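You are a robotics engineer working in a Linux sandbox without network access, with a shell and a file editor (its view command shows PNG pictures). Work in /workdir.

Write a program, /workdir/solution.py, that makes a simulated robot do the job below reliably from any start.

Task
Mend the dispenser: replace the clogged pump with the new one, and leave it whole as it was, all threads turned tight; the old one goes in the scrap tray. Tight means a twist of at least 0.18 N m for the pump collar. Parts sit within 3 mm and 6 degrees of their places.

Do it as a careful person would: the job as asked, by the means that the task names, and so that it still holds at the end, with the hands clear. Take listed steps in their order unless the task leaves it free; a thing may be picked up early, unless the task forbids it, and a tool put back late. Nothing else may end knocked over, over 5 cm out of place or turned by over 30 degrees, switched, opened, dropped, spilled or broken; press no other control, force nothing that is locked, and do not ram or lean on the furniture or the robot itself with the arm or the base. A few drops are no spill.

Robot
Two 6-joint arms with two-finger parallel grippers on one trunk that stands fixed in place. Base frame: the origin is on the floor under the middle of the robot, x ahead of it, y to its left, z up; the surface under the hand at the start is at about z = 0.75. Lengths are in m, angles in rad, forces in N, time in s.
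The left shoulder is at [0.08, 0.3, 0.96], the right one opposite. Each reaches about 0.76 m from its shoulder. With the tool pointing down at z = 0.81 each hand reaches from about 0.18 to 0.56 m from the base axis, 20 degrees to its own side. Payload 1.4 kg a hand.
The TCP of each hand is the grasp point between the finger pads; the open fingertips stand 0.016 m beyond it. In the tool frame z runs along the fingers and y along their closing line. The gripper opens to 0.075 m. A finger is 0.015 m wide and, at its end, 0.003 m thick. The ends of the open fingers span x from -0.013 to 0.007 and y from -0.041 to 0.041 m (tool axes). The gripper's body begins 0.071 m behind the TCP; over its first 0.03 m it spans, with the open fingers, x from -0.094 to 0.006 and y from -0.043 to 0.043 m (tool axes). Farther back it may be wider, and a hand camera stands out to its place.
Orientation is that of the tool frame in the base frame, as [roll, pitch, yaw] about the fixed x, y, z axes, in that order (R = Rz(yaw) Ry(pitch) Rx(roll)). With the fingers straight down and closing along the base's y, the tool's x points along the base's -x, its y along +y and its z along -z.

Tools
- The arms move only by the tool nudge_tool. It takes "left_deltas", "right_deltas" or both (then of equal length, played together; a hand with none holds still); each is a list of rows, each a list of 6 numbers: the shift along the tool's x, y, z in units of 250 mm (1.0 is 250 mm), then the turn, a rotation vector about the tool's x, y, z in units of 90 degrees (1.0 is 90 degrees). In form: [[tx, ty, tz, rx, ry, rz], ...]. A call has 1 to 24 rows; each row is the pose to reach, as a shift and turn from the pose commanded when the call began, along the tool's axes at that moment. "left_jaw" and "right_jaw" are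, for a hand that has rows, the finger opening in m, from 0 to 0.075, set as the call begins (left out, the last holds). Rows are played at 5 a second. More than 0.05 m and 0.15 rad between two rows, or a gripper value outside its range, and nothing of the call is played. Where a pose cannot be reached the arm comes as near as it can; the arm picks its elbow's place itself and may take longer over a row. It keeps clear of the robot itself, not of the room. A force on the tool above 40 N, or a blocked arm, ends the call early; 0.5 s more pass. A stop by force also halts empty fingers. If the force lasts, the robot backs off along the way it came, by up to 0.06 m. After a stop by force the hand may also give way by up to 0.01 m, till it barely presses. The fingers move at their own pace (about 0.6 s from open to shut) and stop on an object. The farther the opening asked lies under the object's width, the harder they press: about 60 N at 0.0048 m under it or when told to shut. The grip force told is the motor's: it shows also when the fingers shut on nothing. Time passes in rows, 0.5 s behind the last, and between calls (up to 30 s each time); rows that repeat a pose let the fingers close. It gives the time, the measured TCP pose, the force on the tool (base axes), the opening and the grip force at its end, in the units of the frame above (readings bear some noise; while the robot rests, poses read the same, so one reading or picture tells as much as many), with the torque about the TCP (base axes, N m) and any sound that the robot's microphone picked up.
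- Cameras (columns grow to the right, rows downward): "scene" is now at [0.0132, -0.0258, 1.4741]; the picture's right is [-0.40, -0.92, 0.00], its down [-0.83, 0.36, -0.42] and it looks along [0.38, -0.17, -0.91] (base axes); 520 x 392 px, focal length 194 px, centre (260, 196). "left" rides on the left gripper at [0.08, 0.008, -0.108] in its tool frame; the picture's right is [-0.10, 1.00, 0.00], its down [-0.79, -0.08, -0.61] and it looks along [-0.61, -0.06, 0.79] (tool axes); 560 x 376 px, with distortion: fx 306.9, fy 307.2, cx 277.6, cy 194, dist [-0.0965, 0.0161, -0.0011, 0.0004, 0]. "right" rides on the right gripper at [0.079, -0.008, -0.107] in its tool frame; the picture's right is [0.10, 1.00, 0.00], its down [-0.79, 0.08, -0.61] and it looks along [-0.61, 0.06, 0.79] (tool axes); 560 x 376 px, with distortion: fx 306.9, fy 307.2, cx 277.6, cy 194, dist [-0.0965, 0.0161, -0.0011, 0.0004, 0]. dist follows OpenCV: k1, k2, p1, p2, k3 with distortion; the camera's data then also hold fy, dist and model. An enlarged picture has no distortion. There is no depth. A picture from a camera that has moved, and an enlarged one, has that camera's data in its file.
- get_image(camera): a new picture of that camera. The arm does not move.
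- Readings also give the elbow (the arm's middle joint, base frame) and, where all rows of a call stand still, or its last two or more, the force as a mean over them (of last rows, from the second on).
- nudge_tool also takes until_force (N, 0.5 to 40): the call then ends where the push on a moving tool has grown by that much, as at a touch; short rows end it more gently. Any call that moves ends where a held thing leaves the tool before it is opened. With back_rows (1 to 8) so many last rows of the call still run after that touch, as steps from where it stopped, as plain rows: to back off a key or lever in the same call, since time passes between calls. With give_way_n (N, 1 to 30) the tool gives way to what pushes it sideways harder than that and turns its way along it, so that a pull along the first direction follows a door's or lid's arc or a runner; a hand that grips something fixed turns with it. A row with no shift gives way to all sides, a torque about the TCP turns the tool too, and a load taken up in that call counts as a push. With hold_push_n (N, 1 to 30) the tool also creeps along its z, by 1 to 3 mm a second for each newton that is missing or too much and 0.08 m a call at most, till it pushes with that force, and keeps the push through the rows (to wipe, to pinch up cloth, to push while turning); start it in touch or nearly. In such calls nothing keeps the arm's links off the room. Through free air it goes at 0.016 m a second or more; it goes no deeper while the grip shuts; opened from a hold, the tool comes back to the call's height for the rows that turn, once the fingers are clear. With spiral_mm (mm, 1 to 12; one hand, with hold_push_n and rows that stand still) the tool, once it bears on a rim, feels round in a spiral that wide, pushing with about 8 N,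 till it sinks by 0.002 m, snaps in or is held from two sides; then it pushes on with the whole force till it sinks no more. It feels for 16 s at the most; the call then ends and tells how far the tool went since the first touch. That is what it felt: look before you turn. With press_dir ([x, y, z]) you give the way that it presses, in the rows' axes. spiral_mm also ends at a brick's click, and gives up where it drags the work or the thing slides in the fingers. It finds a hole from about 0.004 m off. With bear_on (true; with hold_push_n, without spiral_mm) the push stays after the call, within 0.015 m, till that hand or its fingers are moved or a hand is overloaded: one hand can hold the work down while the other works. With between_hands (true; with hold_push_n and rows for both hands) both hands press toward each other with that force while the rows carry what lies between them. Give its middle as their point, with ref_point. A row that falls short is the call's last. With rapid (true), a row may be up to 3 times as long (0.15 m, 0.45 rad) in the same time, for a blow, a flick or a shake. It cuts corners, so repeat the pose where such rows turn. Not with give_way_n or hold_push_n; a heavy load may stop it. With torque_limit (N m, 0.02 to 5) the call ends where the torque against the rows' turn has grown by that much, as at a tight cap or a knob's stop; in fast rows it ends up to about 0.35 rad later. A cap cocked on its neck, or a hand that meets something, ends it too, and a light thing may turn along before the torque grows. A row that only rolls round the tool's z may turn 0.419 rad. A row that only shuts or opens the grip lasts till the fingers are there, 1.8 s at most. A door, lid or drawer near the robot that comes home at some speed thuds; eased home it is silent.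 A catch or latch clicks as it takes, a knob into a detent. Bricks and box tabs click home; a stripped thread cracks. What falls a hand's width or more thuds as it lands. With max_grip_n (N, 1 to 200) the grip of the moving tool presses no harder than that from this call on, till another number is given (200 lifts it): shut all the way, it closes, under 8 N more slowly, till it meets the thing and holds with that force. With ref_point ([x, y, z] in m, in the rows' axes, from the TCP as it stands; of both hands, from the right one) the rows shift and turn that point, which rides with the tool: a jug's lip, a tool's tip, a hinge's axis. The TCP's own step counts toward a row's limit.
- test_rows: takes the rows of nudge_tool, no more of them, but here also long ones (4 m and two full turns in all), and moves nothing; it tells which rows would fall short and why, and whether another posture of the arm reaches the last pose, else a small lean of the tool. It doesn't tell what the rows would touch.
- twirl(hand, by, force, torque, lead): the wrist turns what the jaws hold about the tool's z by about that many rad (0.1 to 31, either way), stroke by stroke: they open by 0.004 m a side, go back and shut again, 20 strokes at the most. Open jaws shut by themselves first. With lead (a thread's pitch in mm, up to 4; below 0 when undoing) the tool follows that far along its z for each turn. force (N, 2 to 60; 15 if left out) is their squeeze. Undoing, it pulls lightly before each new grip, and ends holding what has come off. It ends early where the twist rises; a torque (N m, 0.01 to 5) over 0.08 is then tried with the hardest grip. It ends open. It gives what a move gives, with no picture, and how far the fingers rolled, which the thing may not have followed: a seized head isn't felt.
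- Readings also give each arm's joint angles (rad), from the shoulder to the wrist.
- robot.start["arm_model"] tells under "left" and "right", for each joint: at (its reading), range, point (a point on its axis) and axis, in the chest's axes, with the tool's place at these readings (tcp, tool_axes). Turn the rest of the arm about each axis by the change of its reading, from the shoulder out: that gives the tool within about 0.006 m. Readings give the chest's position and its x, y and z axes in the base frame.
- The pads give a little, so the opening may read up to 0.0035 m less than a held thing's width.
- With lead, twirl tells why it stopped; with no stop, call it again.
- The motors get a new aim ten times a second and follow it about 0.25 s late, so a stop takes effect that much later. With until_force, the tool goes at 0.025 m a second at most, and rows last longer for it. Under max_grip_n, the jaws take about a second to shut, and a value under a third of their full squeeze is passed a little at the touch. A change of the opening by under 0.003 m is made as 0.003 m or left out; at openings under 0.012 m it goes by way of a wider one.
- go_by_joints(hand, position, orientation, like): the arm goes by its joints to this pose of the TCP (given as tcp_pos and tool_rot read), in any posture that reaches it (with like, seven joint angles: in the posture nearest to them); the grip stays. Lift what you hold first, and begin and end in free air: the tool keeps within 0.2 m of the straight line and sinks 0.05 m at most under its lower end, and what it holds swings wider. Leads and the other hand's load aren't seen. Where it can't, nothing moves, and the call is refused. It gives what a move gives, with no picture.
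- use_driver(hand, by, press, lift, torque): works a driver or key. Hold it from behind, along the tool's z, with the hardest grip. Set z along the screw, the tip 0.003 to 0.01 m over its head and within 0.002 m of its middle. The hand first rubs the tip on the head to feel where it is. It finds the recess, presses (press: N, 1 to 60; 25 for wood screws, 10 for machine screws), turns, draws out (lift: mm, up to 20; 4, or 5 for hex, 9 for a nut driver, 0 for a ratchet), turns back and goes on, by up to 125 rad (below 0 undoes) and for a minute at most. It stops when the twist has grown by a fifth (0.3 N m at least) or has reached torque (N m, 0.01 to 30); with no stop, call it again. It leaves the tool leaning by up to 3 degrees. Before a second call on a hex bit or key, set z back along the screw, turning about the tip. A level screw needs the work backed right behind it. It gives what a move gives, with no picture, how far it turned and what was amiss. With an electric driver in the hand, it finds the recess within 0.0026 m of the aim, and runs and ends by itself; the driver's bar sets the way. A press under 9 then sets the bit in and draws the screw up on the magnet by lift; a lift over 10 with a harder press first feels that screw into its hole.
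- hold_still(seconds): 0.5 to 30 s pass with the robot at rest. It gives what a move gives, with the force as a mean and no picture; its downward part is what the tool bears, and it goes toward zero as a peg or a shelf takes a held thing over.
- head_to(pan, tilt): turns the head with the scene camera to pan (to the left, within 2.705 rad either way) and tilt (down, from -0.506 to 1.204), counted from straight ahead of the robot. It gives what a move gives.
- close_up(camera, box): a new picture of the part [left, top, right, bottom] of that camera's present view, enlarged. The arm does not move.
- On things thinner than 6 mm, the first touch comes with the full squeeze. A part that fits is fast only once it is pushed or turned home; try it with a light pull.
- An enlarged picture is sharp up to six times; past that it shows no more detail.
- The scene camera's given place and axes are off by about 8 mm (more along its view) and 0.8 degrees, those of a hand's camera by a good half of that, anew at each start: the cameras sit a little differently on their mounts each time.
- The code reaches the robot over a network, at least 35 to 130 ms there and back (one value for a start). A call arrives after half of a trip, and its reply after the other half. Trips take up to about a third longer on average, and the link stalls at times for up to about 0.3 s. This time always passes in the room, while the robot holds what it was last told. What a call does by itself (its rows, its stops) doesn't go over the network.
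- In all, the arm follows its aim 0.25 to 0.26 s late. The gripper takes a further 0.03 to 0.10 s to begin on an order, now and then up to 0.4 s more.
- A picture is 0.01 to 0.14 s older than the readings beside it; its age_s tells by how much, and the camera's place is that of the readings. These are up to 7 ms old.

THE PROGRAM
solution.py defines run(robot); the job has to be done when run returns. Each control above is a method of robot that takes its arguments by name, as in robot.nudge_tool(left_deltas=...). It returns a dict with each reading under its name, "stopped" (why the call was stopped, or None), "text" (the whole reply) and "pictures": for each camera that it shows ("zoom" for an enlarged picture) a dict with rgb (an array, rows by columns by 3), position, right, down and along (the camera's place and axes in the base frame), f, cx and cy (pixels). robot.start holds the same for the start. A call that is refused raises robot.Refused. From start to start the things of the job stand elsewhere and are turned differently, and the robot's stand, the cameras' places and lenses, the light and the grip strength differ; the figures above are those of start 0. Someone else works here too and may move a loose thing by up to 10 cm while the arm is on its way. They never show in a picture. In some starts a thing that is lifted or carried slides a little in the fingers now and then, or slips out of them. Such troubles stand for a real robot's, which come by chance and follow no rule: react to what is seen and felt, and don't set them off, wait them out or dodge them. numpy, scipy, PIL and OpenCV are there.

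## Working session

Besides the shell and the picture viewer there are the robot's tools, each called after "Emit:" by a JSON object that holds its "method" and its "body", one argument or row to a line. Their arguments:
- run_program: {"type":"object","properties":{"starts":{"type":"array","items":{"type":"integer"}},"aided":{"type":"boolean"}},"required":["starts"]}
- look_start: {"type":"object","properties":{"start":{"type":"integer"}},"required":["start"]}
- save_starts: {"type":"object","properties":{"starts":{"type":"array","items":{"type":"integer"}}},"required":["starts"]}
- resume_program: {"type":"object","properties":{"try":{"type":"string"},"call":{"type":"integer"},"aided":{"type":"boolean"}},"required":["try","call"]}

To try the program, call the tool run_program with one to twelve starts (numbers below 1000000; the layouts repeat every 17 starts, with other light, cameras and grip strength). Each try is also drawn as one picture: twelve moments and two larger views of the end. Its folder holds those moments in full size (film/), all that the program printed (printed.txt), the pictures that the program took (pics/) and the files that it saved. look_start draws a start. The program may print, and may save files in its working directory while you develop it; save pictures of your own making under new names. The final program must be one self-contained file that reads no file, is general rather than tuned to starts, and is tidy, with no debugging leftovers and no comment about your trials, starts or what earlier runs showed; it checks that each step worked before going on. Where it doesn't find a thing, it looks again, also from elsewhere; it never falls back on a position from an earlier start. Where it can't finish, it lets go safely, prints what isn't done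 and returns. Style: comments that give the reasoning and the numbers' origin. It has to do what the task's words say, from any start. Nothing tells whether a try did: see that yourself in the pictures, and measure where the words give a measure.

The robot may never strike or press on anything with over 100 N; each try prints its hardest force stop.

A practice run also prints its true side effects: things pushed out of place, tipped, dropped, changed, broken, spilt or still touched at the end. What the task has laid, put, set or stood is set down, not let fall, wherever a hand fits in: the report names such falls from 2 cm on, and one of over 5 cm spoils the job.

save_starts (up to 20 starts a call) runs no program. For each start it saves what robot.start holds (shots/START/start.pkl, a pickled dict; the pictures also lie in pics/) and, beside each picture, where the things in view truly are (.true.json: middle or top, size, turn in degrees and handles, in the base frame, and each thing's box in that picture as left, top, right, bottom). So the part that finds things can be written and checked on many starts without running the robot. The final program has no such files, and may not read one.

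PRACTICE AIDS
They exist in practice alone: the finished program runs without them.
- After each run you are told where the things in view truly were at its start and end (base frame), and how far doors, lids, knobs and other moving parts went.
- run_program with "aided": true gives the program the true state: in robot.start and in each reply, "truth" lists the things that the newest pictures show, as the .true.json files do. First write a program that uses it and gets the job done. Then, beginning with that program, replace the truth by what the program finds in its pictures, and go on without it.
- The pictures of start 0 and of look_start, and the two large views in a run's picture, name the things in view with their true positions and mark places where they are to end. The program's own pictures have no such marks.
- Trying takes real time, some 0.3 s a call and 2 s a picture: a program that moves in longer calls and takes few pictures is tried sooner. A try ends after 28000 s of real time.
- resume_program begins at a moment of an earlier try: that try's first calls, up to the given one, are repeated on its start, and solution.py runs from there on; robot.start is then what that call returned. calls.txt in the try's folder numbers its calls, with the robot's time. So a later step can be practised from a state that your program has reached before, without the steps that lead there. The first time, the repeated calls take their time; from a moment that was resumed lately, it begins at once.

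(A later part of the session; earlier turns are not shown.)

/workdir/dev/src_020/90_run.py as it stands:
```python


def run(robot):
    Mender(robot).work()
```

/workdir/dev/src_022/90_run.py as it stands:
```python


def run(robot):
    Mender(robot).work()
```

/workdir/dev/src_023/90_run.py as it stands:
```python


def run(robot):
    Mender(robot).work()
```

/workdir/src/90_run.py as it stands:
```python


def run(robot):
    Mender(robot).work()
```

```bash
cd /workdir; ls; wc -l src/*; cat build.sh; cat src/10_geometry* src/20_shapes* src/40_world*
```

```text
build.sh
dev
m.png
m2.png
mont.py
pics
runs
shots
solution.py
src
start0
   184 src/10_geometry.py
   156 src/20_shapes.py
   296 src/30_vision.py
   257 src/40_world.py
   164 src/50_space.py
   105 src/60_rig.py
   149 src/70_scout.py
   200 src/80_handler.py
   546 src/85_mender.py
     4 src/90_run.py
  2061 total
#!/bin/bash
# build.sh            -> final solution.py
# build.sh dev [exp]  -> with logging hooks (and an experiment instead of 90_run.py)
cd /workdir
if [ "$1" = dev ]; then
  cat src/[0-8]*.py dev/dbg.py ${2:-src/90_run.py} dev/wrap.py > solution.py
else cat src/[0-9]*.py > solution.py; fi
python3 -m py_compile solution.py && rm -rf __pycache__ && wc -l solution.py
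from collections import Counter, namedtuple
from contextlib import contextmanager, suppress

import cv2
import numpy as np
from scipy.spatial import ConvexHull
from scipy.spatial.transform import Rotation

MM = 0.001
DEG = np.pi / 180
UP = np.array([0.0, 0.0, 1.0])
TABLE_Z = 0.75
HANDS = ("left", "right")


class Trouble(Exception):
    """A step did not work and could not be made to."""


class NoRoom(Trouble):
    """None of the ways to do a step is free."""


# ---------------------------------------------------------------- geometry

def rotation(vector):
    return cv2.Rodrigues(np.asarray(vector, float))[0]


def rotation_vector(R):
    return Rotation.from_matrix(R).as_rotvec()


def frame(R=np.eye(3), p=(0, 0, 0)):
    T = np.eye(4)
    T[:3, :3], T[:3, 3] = R, p
    return T


def tip(angle):
    return frame(rotation([0, angle, 0]))


def shift(x=0.0, y=0.0, z=0.0):
    return frame(p=(x, y, z))


def spin(angle):
    return frame(rotation(angle * UP))


def twist(x):
    """The frame shifted by x[:3] and turned by the rotation vector x[3:]."""
    return frame(rotation(x[3:6]), x[:3])


def untwist(T):
    return np.r_[T[:3, 3], rotation_vector(T[:3, :3])]


def inv(T):
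    return frame(T[:3, :3].T, -T[:3, :3].T @ T[:3, 3])


def apply(T, points):
    return np.asarray(points) @ T[:3, :3].T + T[:3, 3]


def norm(v):
    return np.linalg.norm(v, axis=-1)


def wrap(angle, period=2 * np.pi):
    return (angle + period / 2) % period - period / 2


def square_up(M):
    """The rotation nearest to axes that were told with few digits."""
    u, _, vt = np.linalg.svd(M)
    return u @ vt


def toward(angle):
    return np.array([np.cos(angle), np.sin(angle), 0.0])


def bearing(v):
    return np.arctan2(v[1], v[0])


def yaw_of(T):
    return bearing(T[:3, 0])


def tilt_of(T):
    return np.arccos(np.clip(T[2, 2], -1, 1))


def standing(xy, yaw=0.0, z=TABLE_Z):
    return frame(rotation(yaw * UP), (xy[0], xy[1], z))


def tool(position, heading, lean=0.0, roll=0.0):
    """Fingers down, their tips then swung by `lean` toward `heading`, and by `roll` sideways.

    They close across the heading, and the camera is behind them."""
    return frame(rotation(heading * UP) @ rotation([roll, 0, 0]) @ rotation([0, np.pi - lean, 0]), position)


def angles_of(T):
    """The heading, lean and roll of a tool frame."""
    heading, roll, pitch = Rotation.from_matrix(T[:3, :3] * [-1, 1, -1]).as_euler("ZXY")
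    return heading, -pitch, roll


def back(T, distance):
    """A tool frame drawn back along its fingers."""
    return T @ shift(z=-distance)


class Chain:
    """One arm's six joints, from the model in robot.start."""

    JOINTS = [0, 1, 3, 4, 5, 6]  # the third of the seven that are told is fixed
    STIFFNESS = np.array([75, 75, 75, 10, 10, 10.0])  # N m / rad: the joints' torque over their lag

    def __init__(self, model, chest):
        pick = lambda key: np.array(model[key], float)[self.JOINTS]
        self.zero, self.limits = pick("at"), pick("range")
        self.points = pick("point") + chest
        self.axes = pick("axis") / norm(pick("axis"))[:, None]
        self.tcp = frame(square_up(np.array(model["tool_axes"]).T), np.array(model["tcp"]) + chest)
        self.base = self.points[0]

    def forward(self, q):
        """Tool frame, joint places and the Jacobian about the TCP."""
        T, points, axes = np.eye(4), [], []
        for point, axis, turn in zip(self.points, self.axes, q - self.zero):
            points.append(apply(T, point))
            axes.append(T[:3, :3] @ axis)
            R = rotation(axis * turn)
            T = T @ frame(R, point - R @ point)
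        T, points, axes = T @ self.tcp, np.array(points), np.array(axes)
        return T, points, np.vstack([np.cross(axes, T[:3, 3] - points).T, axes.T])

    def solve(self, goal, q=None):
        """Joint angles for a tool frame, and by how much (m) they miss it."""
        if q is None:  # begin with the shoulder facing the wrist and the wrist at the goal's lean
            swing = bearing(apply(goal, [-0.05, 0, -0.2]) - self.base)
            heading, lean, _ = angles_of(goal)
            turn = wrap(heading - swing)
            q = self.zero + [-swing, 0, 0, -lean * np.cos(turn), 0, turn * np.cos(lean)]
        lever = np.repeat([1, 0.2], 3)  # turns count at about the hand's length
        for _ in range(40):
            T, _, J = self.forward(q)
            miss = lever * np.r_[goal[:3, 3] - T[:3, 3], rotation_vector(goal[:3, :3] @ T[:3, :3].T)]
            J = lever[:, None] * J
            step = np.linalg.solve(J.T @ J + 1e-4 * np.eye(6), J.T @ miss)
            last, q = q, np.clip(q + step * min(1, 0.4 / (np.abs(step).max() + 1e-9)), *self.limits.T)
            if np.abs(q - last).max() < 5e-4:
                break
        return q, norm(miss)

    def ease(self, goal):
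        """How far (rad) the joints stay from their ends, and the elbow from all but straight."""
        q, miss = self.solve(goal)
        return min((q - self.limits[:, 0]).min(), (self.limits[:, 1] - q).min(), q[2] - 0.55) - 10 * miss

    def softness(self, goal):
        """How far (m) the tool gives way up or down for each newton."""
        levers = self.forward(self.solve(goal)[0])[2][2]
        return levers @ (levers / self.STIFFNESS)

    def ahead(self, position):
        """The heading that points away from the shoulder: there the wrist's roll is at its middle."""
        return bearing(np.asarray(position)[:2] - self.base[:2])

    def line(self, a, b, pace):
        """Tool frames from a to b, at most `pace` metres apart, turning the way the wrist can."""
        ends = np.array([np.r_[T[:3, 3], angles_of(T)] for T in (a, b)])
        ends[:, 3] = [self.ahead(end) + wrap(end[3] - self.ahead(end)) for end in ends]
        way = ends[1] - ends[0]
        n = int(max(norm(way[:3]) / pace, np.abs(way[3:]).sum() / min(0.14, 8 * pace))) + 1  # rows turn 0.15 at most
        return [tool(step[:3], *step[3:]) for step in np.linspace(*ends, n + 1)[1:]]


# ------------------------------------------------------------------ shapes
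# Every thing is a few convex solids. Sizes are in mm, measured in enlarged
# pictures; z runs up from each thing's own foot.

class Solid:
    """The convex hull of some rings of points.

    colour: what its inside looks like (see likeness); creases: rings that show
    as an edge also within the outline; clear: it hides nothing; weight: how
    far its edges are trusted."""

    def __init__(self, rings, colour=None, creases=(), clear=False, weight=1.0):
        self.points = np.concatenate(rings)
        self.colour, self.clear, self.weight = colour, clear, weight
        ends = np.cumsum([0] + [len(r) for r in rings])
        self.loops = [np.arange(ends[k], ends[k + 1]) for k in creases]
        faces = ConvexHull(self.points).equations
        self.faces = faces[np.unique(faces.round(4), axis=0, return_index=True)[1]]
        self.middle = self.points.mean(0)
        self.radius = norm(self.points - self.middle).max()
        # Points on and just under its skin, a centimetre apart, stand for it as an obstacle.
        low, high = self.points.min(0), self.points.max(0)
        grid = lattice(*[np.linspace(a, b, int((b - a) / 0.01) + 2) for a, b in zip(low, high)]).reshape(-1, 3)
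        self.skin = np.vstack([self.points, grid[np.abs(self.outside(grid) + 3 * MM) < 4 * MM]])

    def outside(self, points):
        """About how far points lie outside of it."""
        return (points @ self.faces[:, :3].T + self.faces[:, 3]).max(1)

    def gap(self, T, points):
        """How near the points come to it when it lies at T, up to 5 cm."""
        near = points[norm(points - apply(T, self.middle)) < self.radius + 0.05]
        return self.outside(apply(inv(T), near)).min(initial=0.05)

    def hides(self, eye, points, margin):
        """Which points it hides from the eye, when shrunk by the margin."""
        rays = points - eye
        near = norm(np.cross(rays, self.middle - eye)) < (self.radius + abs(margin)) * norm(rays)
        slope = rays[near] @ self.faces[:, :3].T
        with np.errstate(divide="ignore", invalid="ignore"):
            t = -(self.faces[:, :3] @ eye + self.faces[:, 3] + margin) / slope
        enter = np.where(slope < 0, t, 0).max(1, initial=0)
        near[near] = enter < np.where(slope > 0, t, 1).min(1, initial=1)
        return near


def lattice(*axes):
    return np.stack(np.meshgrid(*axes, indexing="ij"), -1)


def ring(z, half_x, half_y, radius, n=8):
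    """A level rectangle with rounded corners, or a circle."""
    if radius >= half_x:
        angle = (np.arange(4 * n) + 0.5) * np.pi / 2 / n
    else:
        angle = (np.linspace(0, np.pi / 2, n) + np.arange(4)[:, None] * np.pi / 2).ravel()
    x = np.repeat([1, -1, -1, 1], n) * (half_x - radius) + radius * np.cos(angle)
    y = np.repeat([1, 1, -1, -1], n) * (half_y - radius) + radius * np.sin(angle)
    return np.c_[x, y, np.full(4 * n, z)] * MM


def lathe(*profile, x=0, **looks):
    """A round solid from (z, radius) pairs."""
    return Solid([ring(z, r, r, r, 10) + [x * MM, 0, 0] for z, r in profile], **looks)


def slab(*profile, **looks):
    """A solid from (z, half x, half y, corner radius) sections."""
    return Solid([ring(*section) for section in profile], **looks)


def box(xs, ys, zs, **looks):
    corners = [(xs[0], ys[0]), (xs[1], ys[0]), (xs[1], ys[1]), (xs[0], ys[1])]
    return Solid([np.array([(x, y, z) for x, y in corners]) * MM for z in zs], **looks)


def finger(side):
    """A finger as it shows, in the tool frame at zero opening: (z, inner y, outer y, back x)."""
    sections = ((16, 0, 3.05, -4.8), (-9.9, 0.58, 7.6, -27.5), (-48, 1.73, 23.5, -54), (-63, 2, 25, -80))
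    rings = [np.array([(6, y0, z), (6, y1, z), (x, min(y1, y0 + 3), z), (x, y0, z)]) * [MM, side * MM, MM]
             for z, y0, y1, x in sections]
    return [Solid(rings[k:k + 2], "black") for k in range(3)]


def finger_bulk(side):
    """A finger as it bumps into things: its hollow back counts as filled. (z, outer y, back x)."""
    return Solid([np.array([(6, 0, z), (6, y, z), (x, y, z), (x, 0, z)]) * [MM, side * MM, MM]
                  for z, y, x in ((16, 3, -5), (-50, 25, -90), (-63, 25, -90))])


FINGERS = {side: finger(side) for side in (-1, 1)}
FINGER_BULK = {side: finger_bulk(side) for side in (-1, 1)}
# The rack that the fingers ride on, the body with the wrist, and the camera.
PALM = [box((-94, 6), (-43, 43), (-85, -63)), lathe((-85, 30), (-140, 30), x=-44),
        box((67, 93), (-13, 13), (-121, -90))]
# The wrist's two motors, about the axis that the hand rolls on.
WRIST = [box((-82, 30), (-35, 35), (-200, -130)), box((-45, 35), (-60, 60), (-265, -200))]
ROLL_AXIS = shift(x=-0.044)
# Dip tube, body, flange, boss and stem.
PUMP = [lathe((0, 2.4), (62, 2.4)), lathe((62, 3.5), (70, 8.5), (100, 8.5)),
        lathe((100, 13.5), (103.2, 13.5), creases=[1]), lathe((103.2, 7), (113.4, 7), (115, 5.9)),
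        lathe((115, 4.3), (134.4, 4.3), (136, 3.2))]
NOZZLE = Solid([ring(z, 3.6 - bevel, 5.85 - bevel, 1, 3) - [0, 13.85 * MM, 0]
                for z, bevel in ((13.9, 1), (14.9, 0), (19.2, 0), (20.2, 1))], creases=[2])
SHAPES = {
    # Body, the ring that takes the cover, the neck and its mouth.
    "bottle": [slab((0, 27, 27, 8), (2, 29, 29, 10), (92.5, 29, 29, 10), (95, 27.7, 27.7, 13), colour="teal"),
               lathe((95, 23.8), (101.6, 23.8), (102.5, 22.8), weight=0.5),
               lathe((102, 14), (121, 14), weight=0.5), lathe((120.9, 10), (121.1, 10), weight=0.5)],
    "cover": [lathe((0, 27), (78, 27), clear=True, creases=[1], weight=0.6)],
    "head": [lathe((-0.4, 11.1), (20.4, 11.1), (22, 9.7), creases=[2]), NOZZLE],
    "collar": [lathe((0, 19), (19.5, 19), (21, 18.2), creases=[2], weight=0.6),
               lathe((20.9, 8), (21.1, 8), weight=0.6, clear=True)],
    "old pump": PUMP,
    "new pump": PUMP,
    "spares": [slab((0, 51.4, 51.4, 8), (16, 55, 55, 9), colour="green"),
               box((-21.8, 21.8), (-21.8, 21.8), (3, 86), creases=[1], weight=0.4)],  # the block with the new pump
    "scrap": [slab((0, 91.7, 56.7, 8), (17, 95, 60, 10), (18, 94.5, 59.5, 10), colour="red")],
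}
# Height (m) of each part's foot over the bottle's foot in the whole dispenser, and of the spare over its tray's.
SEAT = {"old pump": 0.021, "new pump": 0.021, "collar": 0.107, "head": 0.143, "cover": 0.095}
SPARE_SEAT = 0.008
SCRAP_FLOOR = 0.004
PUMP_LYING = 83.6 * DEG  # from upright, when it lies on its flange and the end of its tube


def hand_bulk(T, opening):
    """(solid, frame) pairs of a hand."""
    return [(FINGER_BULK[side], T @ shift(y=side * opening / 2)) for side in (-1, 1)] + [(s, T) for s in PALM]


def skin(bulk):
    return np.vstack([np.zeros((0, 3))] + [apply(T, solid.skin) for solid, T in bulk])


def resting(name, T):
    """The frame T raised or lowered so that the thing touches the table."""
    return shift(z=TABLE_Z - min(apply(T, solid.points)[:, 2].min() for solid in SHAPES[name])) @ T


def lying_in_scrap(x, y, turn):
    """The frame, in the tray's, of a pump that lies with its middle over (x, y); that is 9 mm off the floor."""
    return shift(x, y, SCRAP_FLOOR + 0.009) @ spin(turn) @ tip(PUMP_LYING) @ shift(z=-0.068)


def attitudes(name):
    """The ways in which a loose part can come to rest, each as a turned frame."""
    headings = np.arange(0, 360, 30) * DEG
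    if "pump" in name:
        return [spin(heading + more) @ tip(PUMP_LYING) for heading in headings for more in (0, 15 * DEG)]
    rolls = (23 * DEG, 157 * DEG) if name == "head" else (0,)  # the head rolls till its nozzle touches
    return [tip(0), tip(np.pi)] + [spin(heading) @ tip(np.pi / 2) @ spin(roll) for heading in headings for roll in rolls]



# ------------------------------------------------------------------- world

def doubt(xy, z, tilt, yaw):
    """Standard deviations of a frame, from mm and degrees."""
    return np.array([xy * MM, xy * MM, z * MM, tilt * DEG, tilt * DEG, yaw * DEG])


class World:
    """A Kalman filter over where the hands, cameras and things truly are.

    The hands lie up to 20 mm and 7 degrees from their readings. That error is
    kept as joint offsets, sag under the arm's weight, an offset of the tool and
    a small rest that holds only near the present posture. Each thing hangs on
    a parent (the room, a hand or another thing). Every picture improves all."""

    ARM_DOUBT = np.r_[np.array([0.8, 2.5, 2.5, 3, 1.5, 2.2]) * DEG, np.array([0.15, 0.15, 0.5, 1]) * DEG,
                      doubt(2.5, 5, 0.7, 0.7)]
    REST_DOUBT = doubt(1.5, 1.5, 0.45, 0.45)
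    SEATED = doubt(0.1, 0.1, 0.1, 0.5)

    def __init__(self, start):
        chest = np.array(start["chest position"])
        self.chains = {h: Chain(start["arm_model"][h], chest) for h in HANDS}
        self.x, self.P, self.slots = np.zeros(0), np.zeros((0, 0)), {}
        self.things, self.mounts, self.readings, self.read, self.q, self.levers = {}, {}, start, {}, {}, {}
        self.reset("scene", np.r_[8 * MM, 8 * MM, 15 * MM, [0.8 * DEG] * 3])  # as the task gives it
        self.scene_told = np.eye(4)
        for hand in HANDS:
            self.reset(hand, self.ARM_DOUBT)
            self.reset(hand + " rest", self.REST_DOUBT)
        self.note(start)
        for name, y in (("scrap", -0.2), ("spares", 0.2), ("bottle", 0)):  # to be looked for ahead of the robot
            self.lose(name, shift(0.45, y))
        for name in ("old pump", "collar", "head", "cover"):
            self.put(name, "bottle", shift(z=SEAT[name]), self.SEATED)
        self.put("new pump", "spares", shift(z=SPARE_SEAT), doubt(1, 0.5, 1, 1))
        self.told_mounts = {h: inv(self.read[h]) @ View(start["pictures"][h]).told for h in HANDS}
        for hand in HANDS:
            self.fit_mount(hand, View(start["pictures"][hand]))

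    def reset(self, slot, sigma):
        if slot not in self.slots:
            self.slots[slot] = len(self.x) + np.arange(len(sigma))
            self.x, self.P = np.pad(self.x, (0, len(sigma))), np.pad(self.P, (0, len(sigma)))
        k = self.slots[slot]
        self.x[k], self.P[k], self.P[:, k] = 0, 0, 0
        self.P[k, k] = sigma ** 2

    def loosen(self, slot, sigma, axes=np.eye(4)):
        """Adds doubt; for a thing, `axes` (in its own frame) are those that it may have moved along and about."""
        R, k = axes[:3, :3], self.slots[slot]
        spread = np.block([[R, np.cross(axes[:3, 3], R.T).T], [0 * R, R]]) * sigma
        self.P[np.ix_(k, k)] += spread @ spread.T

    @contextmanager
    def supposing(self):
        """Whatever is put or taken in within this block is forgotten after it."""
        known = dict(self.things), self.x.copy(), self.P.copy()
        try:
            yield
        finally:
            self.things, self.x, self.P = known

    def note(self, reply):
        """Takes in new readings. The rest of a hand's error fades as its joints move on."""
        if "left_tcp_pos" not in reply:
            return
        self.readings = reply
        for hand in HANDS:
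            q = np.array(reply[hand + "_joint angles"])[Chain.JOINTS]
            travel = norm(q - self.q.get(hand, q))
            if travel > 0.004:  # more than the readings' noise
                keep, k = np.exp(-travel / 1.5 - 0.02), self.slots[hand + " rest"]
                self.x[k] *= keep
                self.P[k] *= keep
                self.P[:, k] *= keep
                self.loosen(hand + " rest", self.REST_DOUBT * np.sqrt(1 - keep ** 2))
            self.q[hand], self.levers[hand] = q, self.lever(hand, q)
            roll, pitch, yaw = reply[hand + "_tool_rot"]
            R = rotation([0, 0, yaw]) @ rotation([0, pitch, 0]) @ rotation([roll, 0, 0])
            self.read[hand] = frame(R, reply[hand + "_tcp_pos"])

    def lever(self, hand, q):
        """How the arm's error terms shift and turn the tool (base axes) in a posture."""
        T, points, J = self.chains[hand].forward(q)
        # Rough link masses (kg), their middles and the joint that carries each.
        links = ((1.4, points[1:3].mean(0), 1), (1.0, points[2:4].mean(0), 2), (0.7, points[4], 3),
                 (0.8, apply(T, [-0.035, 0, -0.1]), 5))
        load = [sum(9.8 * mass * np.cross(middle - points[j], -UP) @ J[3:, j] for mass, middle, k in links if k >= j)
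                for j in range(1, 5)]
        return np.hstack([J, J[:, 1:5] * load, np.kron(np.eye(2), T[:3, :3])])

    def width(self, hand):
        return self.readings[hand + "_width"]

    def pose(self, name, x=None):
        """The true frame of a hand or a thing."""
        x = self.x if x is None else x
        if name is None:
            return np.eye(4)
        if name in HANDS:
            error = self.levers[name] @ x[self.slots[name]] + x[self.slots[name + " rest"]]
            T = self.read[name]
            return frame(rotation(error[3:]) @ T[:3, :3], T[:3, 3] + error[:3])
        parent, T = self.things[name]
        return self.pose(parent, x) @ T @ twist(x[self.slots[name]])

    def place(self, name):
        return self.pose(name)[:3, 3]

    def between(self, parent, name):
        return inv(self.pose(parent)) @ self.pose(name)

    def camera(self, name, x=None):
        x = self.x if x is None else x
        if name == "scene":
            return self.scene_told @ twist(x[self.slots["scene"]])
        return self.pose(name, x) @ self.mounts[name]

    def note_view(self, camera, view):
        """Takes in the camera frame that came with a picture; it has more digits than the readings."""
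        if camera == "scene":
            self.scene_told = view.told
        else:
            self.read[camera] = view.told @ inv(self.told_mounts[camera])
        return view

    def as_read(self, hand, goal):
        """What the readings will say when the hand truly is at the goal."""
        q, _ = self.chains[hand].solve(goal, self.q[hand])
        for _ in range(2):
            keep = np.exp(-norm(q - self.q[hand]) / 1.5)
            error = self.lever(hand, q) @ self.x[self.slots[hand]] + keep * self.x[self.slots[hand + " rest"]]
            read = frame(rotation(-error[3:]) @ goal[:3, :3], goal[:3, 3] - error[:3])
            q, _ = self.chains[hand].solve(read, q)
        return read

    def put(self, name, parent, T, sigma):
        """Hangs a thing on a parent, at T in the parent's frame."""
        self.things[name] = parent, T
        self.reset(name, sigma)

    def lose(self, name, T):
        """Keeps a thing out of sight and out of the way till it is found: under the floor where it last was."""
        self.put(name, None, standing(T[:3, 3], yaw_of(T), -1), doubt(0, 0, 0, 0))

    def rehang(self, name, parent, turn=0.0):
        """Hangs a thing on another parent, where it is; turned about its axis if so told."""
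        S, k = spin(turn), self.slots[name]
        T, A = self.between(parent, name) @ S, np.eye(len(self.x))
        A[k] = slopes(lambda x: untwist(inv(self.pose(parent, x) @ T) @ self.pose(name, x) @ S), self.x)[1]
        self.things[name], self.x[k], self.P = (parent, T), 0, A @ self.P @ A.T

    def observe(self, function, sigma):
        """Takes in that function(state) is zero, give or take sigma."""
        miss, J = slopes(function, self.x)
        gain = self.P @ J.T @ np.linalg.inv(J @ self.P @ J.T + np.diag(np.square(sigma)))
        self.x, self.P = self.x - gain @ miss, self.P - gain @ J @ self.P

    def rests(self, name, T):
        """Takes in that a thing rests on the table, as high and as tilted as the frame T."""
        self.rehang(name, None)
        self.loosen(name, doubt(1, 3, 2, 1))
        self.observe(lambda x: (self.pose(name, x) - T)[2], [0.1 * DEG] * 3 + [0.2 * MM])

    def gripped(self, hand, name):
        """Takes in that the jaws have shut on a thing: its axis then lies midway between them."""
        self.rehang(name, hand)
        self.loosen(name, np.r_[0.5 * MM, 3 * MM, 0.5 * MM, 2 * DEG, DEG, 2 * DEG], self.between(name, hand))
        self.loosen(hand + " rest", doubt(0.7, 0.5, 0.2, 0.2))

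        def skew(x):
            T = inv(self.pose(hand, x)) @ self.pose(name, x)
            axis, foot = T[:3, 2], T[:3, 3]
            square = np.sin(4 * np.arctan2(T[1, 0], T[1, 1])) / 4 if name == "bottle" else 0  # its sides are flat
            return np.r_[(foot - axis * (axis @ foot))[1], axis[1], square]

        self.observe(skew, [0.5 * MM, DEG, DEG])

    def shake(self, name, far):
        """Adds the doubt that a thing has moved by about `far` metres in the way that it is free to."""
        parent, turn = self.parent(name), far / 0.04
        if parent in HANDS:  # it can slide and swing between the pads
            sigma = np.r_[far, 0.05 * far, far, 0.05 * turn, turn, 0.2 * turn]
            self.loosen(name, sigma, self.between(name, parent))
        elif parent is None:
            self.loosen(name, np.r_[far, far, 0, 0, 0, turn / 2], frame(self.pose(name)[:3, :3].T))

    def parent(self, name):
        return self.things[name][0] if name in self.things else "lost"

    def root(self, name):
        """The thing that carries it on the table or in a hand; maybe itself."""
        return self.root(self.parent(name)) if self.parent(name) in self.things else name

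    def held(self, hand):
        return next((name for name in self.things if self.parent(name) == hand), None)

    def bulk(self, name):
        """(solid, frame) pairs of a hand or a thing."""
        if name in HANDS:
            wrist = self.pose(name) @ ROLL_AXIS @ spin(-self.q[name][-1])
            return hand_bulk(self.pose(name), self.width(name)) + [(solid, wrist) for solid in WRIST]
        return [(solid, self.pose(name)) for solid in SHAPES[name]]

    def skin(self, *names):
        return skin([pair for name in names for pair in self.bulk(name)])

    def family(self, name):
        """A thing and all that sits on it."""
        return [name] + [n for child in self.things if self.parent(child) == name for n in self.family(child)]

    def finger_frames(self, hand, T):
        return {side: T @ shift(y=side * self.width(hand) / 2) for side in FINGERS}

    def fit_mount(self, hand, view):
        """Finds where a hand's camera sits from the fingers that it sees."""
        mount = self.told_mounts[hand]
        sigma = doubt(5, 6, 0.45, 0.45)  # as the task gives it

        def scene(z):
            T = inv(mount @ twist(sigma * z))
            return self.finger_frames(hand, T), [(PALM[0], T)]

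        self.mounts[hand] = mount @ twist(sigma * best_fit(view, FINGERS, scene, 6).z)

    def match(self, camera, view, names):
        """Fits the named things to a picture; everything else only hides them.

        Returns the fit, and how its z changes the state."""
        others = [n for n in self.things if n not in names]
        eye = inv(self.camera(camera))
        fixed = [(solid, eye @ self.pose(n)) for n in others for solid in SHAPES[n] if not solid.clear]
        for hand in HANDS:
            T = eye @ self.pose(hand)
            fixed += [(solid, T) for solid in (PALM[:1] if hand == camera else PALM)]
            fixed += [(solid, F) for side, F in self.finger_frames(hand, T).items() for solid in FINGERS[side]]

        def frames(x):
            eye = inv(self.camera(camera, x))
            return {name: eye @ self.pose(name, x) for name in names}

        # Only those few directions of the state matter that move the things in this picture.
        values, vectors = np.linalg.eigh(self.P)
        root = vectors * np.sqrt(np.maximum(values, 0))
        now = frames(self.x)
        moves = lambda x: np.concatenate([untwist(inv(now[n]) @ T) * np.repeat([1, 0.05], 3)
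                                          for n, T in frames(x).items()])
        _, sizes, ways = np.linalg.svd(slopes(moves, self.x)[1] @ root, full_matrices=False)
        basis = root @ ways[sizes > min(0.03 * MM, sizes[0] / 2)].T
        scene = lambda z: (frames(self.x + basis @ z), fixed)
        return best_fit(view, {n: SHAPES[n] for n in names}, scene, basis.shape[1]), basis

    def accept(self, fit, basis):
        self.x = self.x + basis @ fit.z
        self.P = self.P - basis @ (np.eye(len(fit.z)) - fit.covariance) @ basis.T
```

```bash
cd /workdir; cat src/50_space* src/60_rig*
```

```text
# ------------------------------------------------------------------- space

ROOMY = 0.025  # m: more room than this round a hand is no better


def best(options, room, least=-np.inf, complaint=None):
    """Of (cost, option) pairs, the option whose room less its cost is greatest, if it has the least room needed."""
    top, choice = -np.inf, None
    for cost, option in sorted(options, key=lambda pair: pair[0]):
        if ROOMY - cost <= top:
            break
        has = room(option)
        if has >= least and has - cost > top:
            top, choice = has - cost, option
    if choice is None:
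        raise NoRoom(complaint)
    return choice


class Space:
    """Where a hand can go: its reach, the table, and what stands on it."""

    CELL = 0.005
    CELLS = lattice(np.arange(0, 0.85, CELL), np.arange(-0.7, 0.7, CELL), [TABLE_Z])[:, :, 0]
    SPECK = np.ones((4, 4), np.uint8)  # knots and stains are under 2 cm across
    CLUTTER_TOP = TABLE_Z + 0.28  # things that are not known count as tall as the leaflet
    # The plate that carries the arms and the arms' feet, as far out as the robot refuses rows there.
    ROBOT = [(box((-200, 165), (-410, 410), (600, 855)), np.eye(4))] + [
        (lathe((855, 90), (1000, 90), x=60), shift(y=y)) for y in (-0.3, 0.3)]

    def __init__(self, world):
        self.world = world
        self.to_edge = self.to_clutter = np.ones(self.CELLS.shape[:2])

    def hidden(self, camera, bulk, margin=0.0):
        """The cells of the table that lie behind these solids for a camera."""
        eye, cells = self.world.camera(camera)[:3, 3], self.CELLS.reshape(-1, 3)
        masks = [solid.hides(apply(inv(T), eye), apply(inv(T), cells), -margin) for solid, T in bulk]
        return np.any(masks, 0).reshape(self.CELLS.shape[:2])

    def glance(self, camera, view):
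        """Cell by cell: the colour in a picture, whether that is on the table, and whether a known thing hides it."""
        world = self.world
        pixels = view.pixels(apply(inv(world.camera(camera)), self.CELLS))
        rgb = view.colours(pixels)
        wood = np.uint8(view.holds(pixels) & (likeness("wood", rgb) > 0.5))
        _, labels, stats, _ = cv2.connectedComponentsWithStats(cv2.morphologyEx(wood, cv2.MORPH_OPEN, self.SPECK))
        if len(stats) < 2:
            raise Trouble("the table is not in sight")
        top = np.uint8(labels == 1 + stats[1:, cv2.CC_STAT_AREA].argmax())
        table = cv2.fillConvexPoly(np.zeros_like(top), cv2.convexHull(cv2.findNonZero(top)), 1)
        # Of its own hand a camera sees only the fingers and their rack.
        bulk = [pair for name in [*world.things, *HANDS] for pair in world.bulk(name)[:3 if name == camera else None]]
        return rgb, table, self.hidden(camera, bulk, 0.01)

    def chart(self, view):
        """Maps the table from the scene camera: what is neither wood nor a known thing is clutter."""
        rgb, table, known = self.glance("scene", view)
        clutter = cv2.morphologyEx(table * (likeness("wood", rgb) < 0.5) * ~known, cv2.MORPH_OPEN, self.SPECK)
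        # Where it is on both sides of a known thing, it goes on behind that.
        clutter |= known * cv2.morphologyEx(clutter, cv2.MORPH_CLOSE, np.ones((1, 31), np.uint8))
        distance = lambda mask: self.CELL * cv2.distanceTransform(mask, cv2.DIST_L2, 5)
        self.to_edge, self.to_clutter = distance(table), distance(1 - clutter) - distance(clutter)

    def patches(self, camera, view, name):
        """Where a lost part may be: for each new patch on the table, the frames in which it would look like that."""
        rgb, table, known = self.glance(camera, view)
        free = (table > 0) & ~known & (self.to_edge > 0) & (self.to_clutter > 0.015)
        yellow = np.log((rgb[..., 1] + 4) / (rgb[..., 2] + 4))
        odd = free & (yellow < 0.75 * np.median(yellow[table > 0]))  # even the clear cover is a third less yellow than wood
        count, labels = cv2.connectedComponents(cv2.morphologyEx(np.uint8(odd), cv2.MORPH_OPEN, self.SPECK[:2, :2]))
        eye, thickest = self.world.camera(camera)[:3, 3], SHAPES[name][1 if "pump" in name else 0].middle
        last, found = self.world.pose(name), []
        for patch in (labels == k for k in range(1, count) if (labels == k).sum() > 6):
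            centre, tries = self.CELLS[patch].mean(0), []
            for T in attitudes(name):
                T = resting(name, spin(yaw_of(last)) @ T)
                middle = apply(T, thickest)
                T = shift(*centre + (eye - centre) * (middle - centre)[2] / (eye - centre)[2] - middle) @ T
                outline = free & self.hidden(camera, [(solid, T) for solid in SHAPES[name]])
                tries.append(((outline & patch).sum() / (outline | patch).sum(), T))
            top = max(overlap for overlap, _ in tries)
            near = 1 / (1 + (norm((centre - last[:3, 3])[:2]) / 0.3) ** 2)  # it is moved 0.1 m, or rolls a little farther
            found.append((top * near, [T for overlap, T in tries if overlap > 0.6 * top]))
        found.sort(key=lambda entry: -entry[0])
        return [frames for top, frames in found[:3] if top > max(0.2, 0.6 * found[0][0])]

    def read_map(self, chart, points):
        index = np.round((np.asarray(points)[..., :2] - self.CELLS[0, 0, :2]) / self.CELL).astype(int)
        return chart[tuple(np.moveaxis(np.clip(index, 0, np.array(chart.shape) - 1), -1, 0))]

    def gap(self, points, obstacles):
        clutter = self.read_map(self.to_clutter, points[points[:, 2] < self.CLUTTER_TOP])
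        return min([clutter.min(initial=ROOMY)] + [solid.gap(T, points) for solid, T in obstacles])

    def obstacles(self, skip):
        names = [name for name in [*self.world.things, *HANDS] if name not in skip]
        return self.ROBOT + [pair for name in names for pair in self.world.bulk(name)]

    def rooms(self, hand, frames, opening, skip=()):
        """The room (m) that a hand has in each frame, with what it holds; less near the end of its reach.

        skip: names that don't count as obstacles."""
        world = self.world
        load = world.family(hand)
        obstacles = self.obstacles([*load, *skip])
        own = skin(hand_bulk(np.eye(4), opening))
        points = np.vstack([own, apply(inv(world.pose(hand)), world.skin(*load[1:]))])
        for T in frames:
            reach = 0.12 * (world.chains[hand].ease(T) - 0.08)  # the true joints are up to 0.08 rad from the read ones
            placed = apply(T, points)
            yield reach if reach < -0.03 else min(reach, self.gap(placed, obstacles),
                                                  10 * (placed[:len(own), 2].min() - TABLE_Z))

    def room(self, hand, frames, opening, skip=()):
        """The least of those, as far as it matters."""
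        least = ROOMY
        for room in self.rooms(hand, frames, opening, skip):
            least = min(least, room)
            if least < -0.01:
                break
        return least

    def sight(self, hand, T, skip):
        """The room round the line from a hand's camera to its fingers, as far as things block the view."""
        line = apply(T, np.linspace(0.2, 1, 9)[:, None] * self.world.mounts[hand][:3, 3])
        return min(solid.gap(F, line) for solid, F in self.obstacles([*skip, *HANDS, "cover"]))

    def route(self, hand, goal, opening, skip=()):
        """Frames to pass through to the goal: straight if that is free, else higher or nearer the shoulder."""
        start, chain = self.world.pose(hand), self.world.chains[hand]
        ends = np.array(list(self.rooms(hand, [start, goal], opening, skip)))
        raised = lambda T, z: shift(z=z - T[2, 3]) @ T

        def drawn_in(T, z):
            heading, lean, _ = angles_of(T)
            ahead = chain.ahead(T[:3, 3])
            position = chain.base * [1, 1, 0] + (0.33 + 0.15 * max(np.sin(lean), 0)) * toward(ahead) + z * UP
            return tool(position, ahead + wrap(heading - ahead) / 2, np.clip(lean, 20 * DEG, 70 * DEG))

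        top = max(start[2, 3], goal[2, 3])
        routes = [(0, [goal])]
        for k, z in enumerate((top, top + 0.04, top + 0.09, top + 0.16)):
            cost = (k + 1) * 0.002
            routes += [(cost, [raised(start, z), raised(goal, z), goal]), (cost, [raised(start, z), goal]),
                       (cost, [raised(goal, z), goal])]
            if self.world.held(hand) != "bottle":
                routes += [(cost + 0.003, [drawn_in(start, z), goal]), (cost + 0.003, [drawn_in(goal, z), goal]),
                           (cost + 0.005, [drawn_in(start, z), drawn_in(goal, z), goal])]

        def worth(stops):
            frames = [T for a, b in zip([start] + stops, stops) for T in chain.line(a, b, 0.025)]
            least = ROOMY
            for T, room in zip(frames, self.rooms(hand, frames, opening, skip)):
                if room < min(*ends, 0.004) - 0.004:
                    return -np.inf
                # Near a tight end no way is roomy, so there it is judged against that end.
                hoped = min(ROOMY, *(ends + 0.25 * norm((np.array([start, goal]) - T)[:, :3, 3])))
                least = min(least, ROOMY + room - hoped)
            return least

        return best(routes, worth, complaint=f"the {hand} hand has no free way")


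# --------------------------------------------------------------------- rig

FREE = np.zeros(3)  # no force on the tool


class Rig:
    """The robot, moved in true coordinates."""

    WIND_UP = 0.055  # m that the command may lead the tool; from 0.06 m the robot takes the arm for blocked
    ROW_UNITS = np.repeat([0.25, np.pi / 2], 3)

    def __init__(self, robot):
        self.robot, self.world = robot, World(robot.start)
        self.space = Space(self.world)
        self.aim = dict(self.world.read)  # the commanded poses, from which rows count
        self.heard = ""

    def call(self, name, **arguments):
        try:
            reply = getattr(self.robot, name)(**arguments)
        except self.robot.Refused as refusal:
            raise Trouble(f"the robot refused {name}: {refusal}")
        self.world.note(reply)
        self.heard += str(reply.get("heard", ""))
        return reply

    def force(self, hand):
        return np.array(self.world.readings[hand + "_contact_force"])

    def play(self, hand, aims, jaw=None, **options):
        """Commands one pose after the other."""
        if jaw is not None:
            options[hand + "_jaw"] = float(jaw)
        for first in range(0, len(aims), 24):
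            part = aims[first:first + 24]
            options[hand + "_deltas"] = [list(untwist(inv(self.aim[hand]) @ T) / self.ROW_UNITS) for T in part]
            reply = self.call("nudge_tool", **options)
            self.aim[hand] = part[-1]
            if reply["stopped"] or "out of reach" in reply["text"]:
                # A stop leaves both hands commanded to where they are.
                self.aim.update({h: self.world.read[h] for h in (HANDS if reply["stopped"] else [hand])})
                raise Trouble(f"the {hand} hand was stopped: {reply['stopped'] or 'out of reach'}")

    def aim_for(self, hand, goal, load):
        """The command that brings a hand to a true frame.

        load: the force on the tool there, which the soft joints must be wound
        up against. With None they stay wound up as they are."""
        read, now, aim = self.world.as_read(hand, goal), self.world.read[hand], self.aim[hand]
        if load is None:
            return frame(read[:3, :3] @ now[:3, :3].T @ aim[:3, :3], aim[:3, 3] + read[:3, 3] - now[:3, 3])
        chain = self.world.chains[hand]
        q, _ = chain.solve(read, self.world.q[hand])
        T, _, J = chain.forward(q)
        return read @ inv(T) @ chain.forward(q - J[:3].T @ load / chain.STIFFNESS)[0]

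    def move(self, hand, *goals, load=None, pace=0.03, **options):
        """In straight lines through true frames, `pace` metres a row."""
        aims = [self.aim[hand]]
        for goal in goals:
            aims += self.world.chains[hand].line(aims[-1], self.aim_for(hand, goal, load), pace)
        self.play(hand, aims[1:] + aims[-1:] * (2 if len(aims) > 4 else 0), **options)  # a long move rings out

    def bear(self, hand, load):
        """Stays where it is, under this force on the tool."""
        self.move(hand, self.world.pose(hand), load=load, pace=0.008)

    def settle(self, hand, goal, within=MM):
        """The soft joints stop short, so the rest of the way is asked for again."""
        for _ in range(4):
            now = self.world.pose(hand)
            miss = (goal - now)[:3, 3] * [1, 1, 0.4]  # friction holds the height more loosely
            if norm(miss) < within and norm(untwist(inv(now) @ goal)[3:]) < 15 * within:
                return
            if norm(self.force(hand)) > 14:  # friction and the bottle give up to 10 N
                self.bear(hand, FREE)
                raise Trouble(f"something is in the {hand} hand's way")
            self.move(hand, goal)

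    def travel(self, hand, goal, jaw=None, load=FREE, skip=(), pace=0.03):
        """To a true frame by a free way."""
        opening = max(self.world.width(hand), jaw or 0)
        self.move(hand, *self.space.route(hand, goal, opening, skip), load=load, jaw=jaw, pace=pace)
        if norm(self.world.place(hand) - goal[:3, 3]) > 0.02:
            raise Trouble(f"something holds the {hand} hand back")

    def jaws(self, hand, opening, force=None):
        options = {} if force is None else {"max_grip_n": force}
        self.play(hand, [self.aim[hand]], opening, **options)
        return self.world.width(hand)

    def lower(self, hand, goal, depth=0.012):
        """Down the vertical through a true frame till the hand is held up, `depth` past it at most.

        Returns how far above the frame it stopped. Friction both stalls the joints for a
        while and reads as up to 3 N, so it takes a stall and a push together."""
        above = lambda: self.world.place(hand)[2] - goal[2, 3]
        still, step = 0, 0.004
        while above() > -depth and still < (2 if self.force(hand)[2] > 3 else 12):
            before = above()
            self.move(hand, shift(z=before - step) @ goal, pace=0.004)
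            still = still + 1 if before - above() < 0.35 * step else 0
        return above()
```

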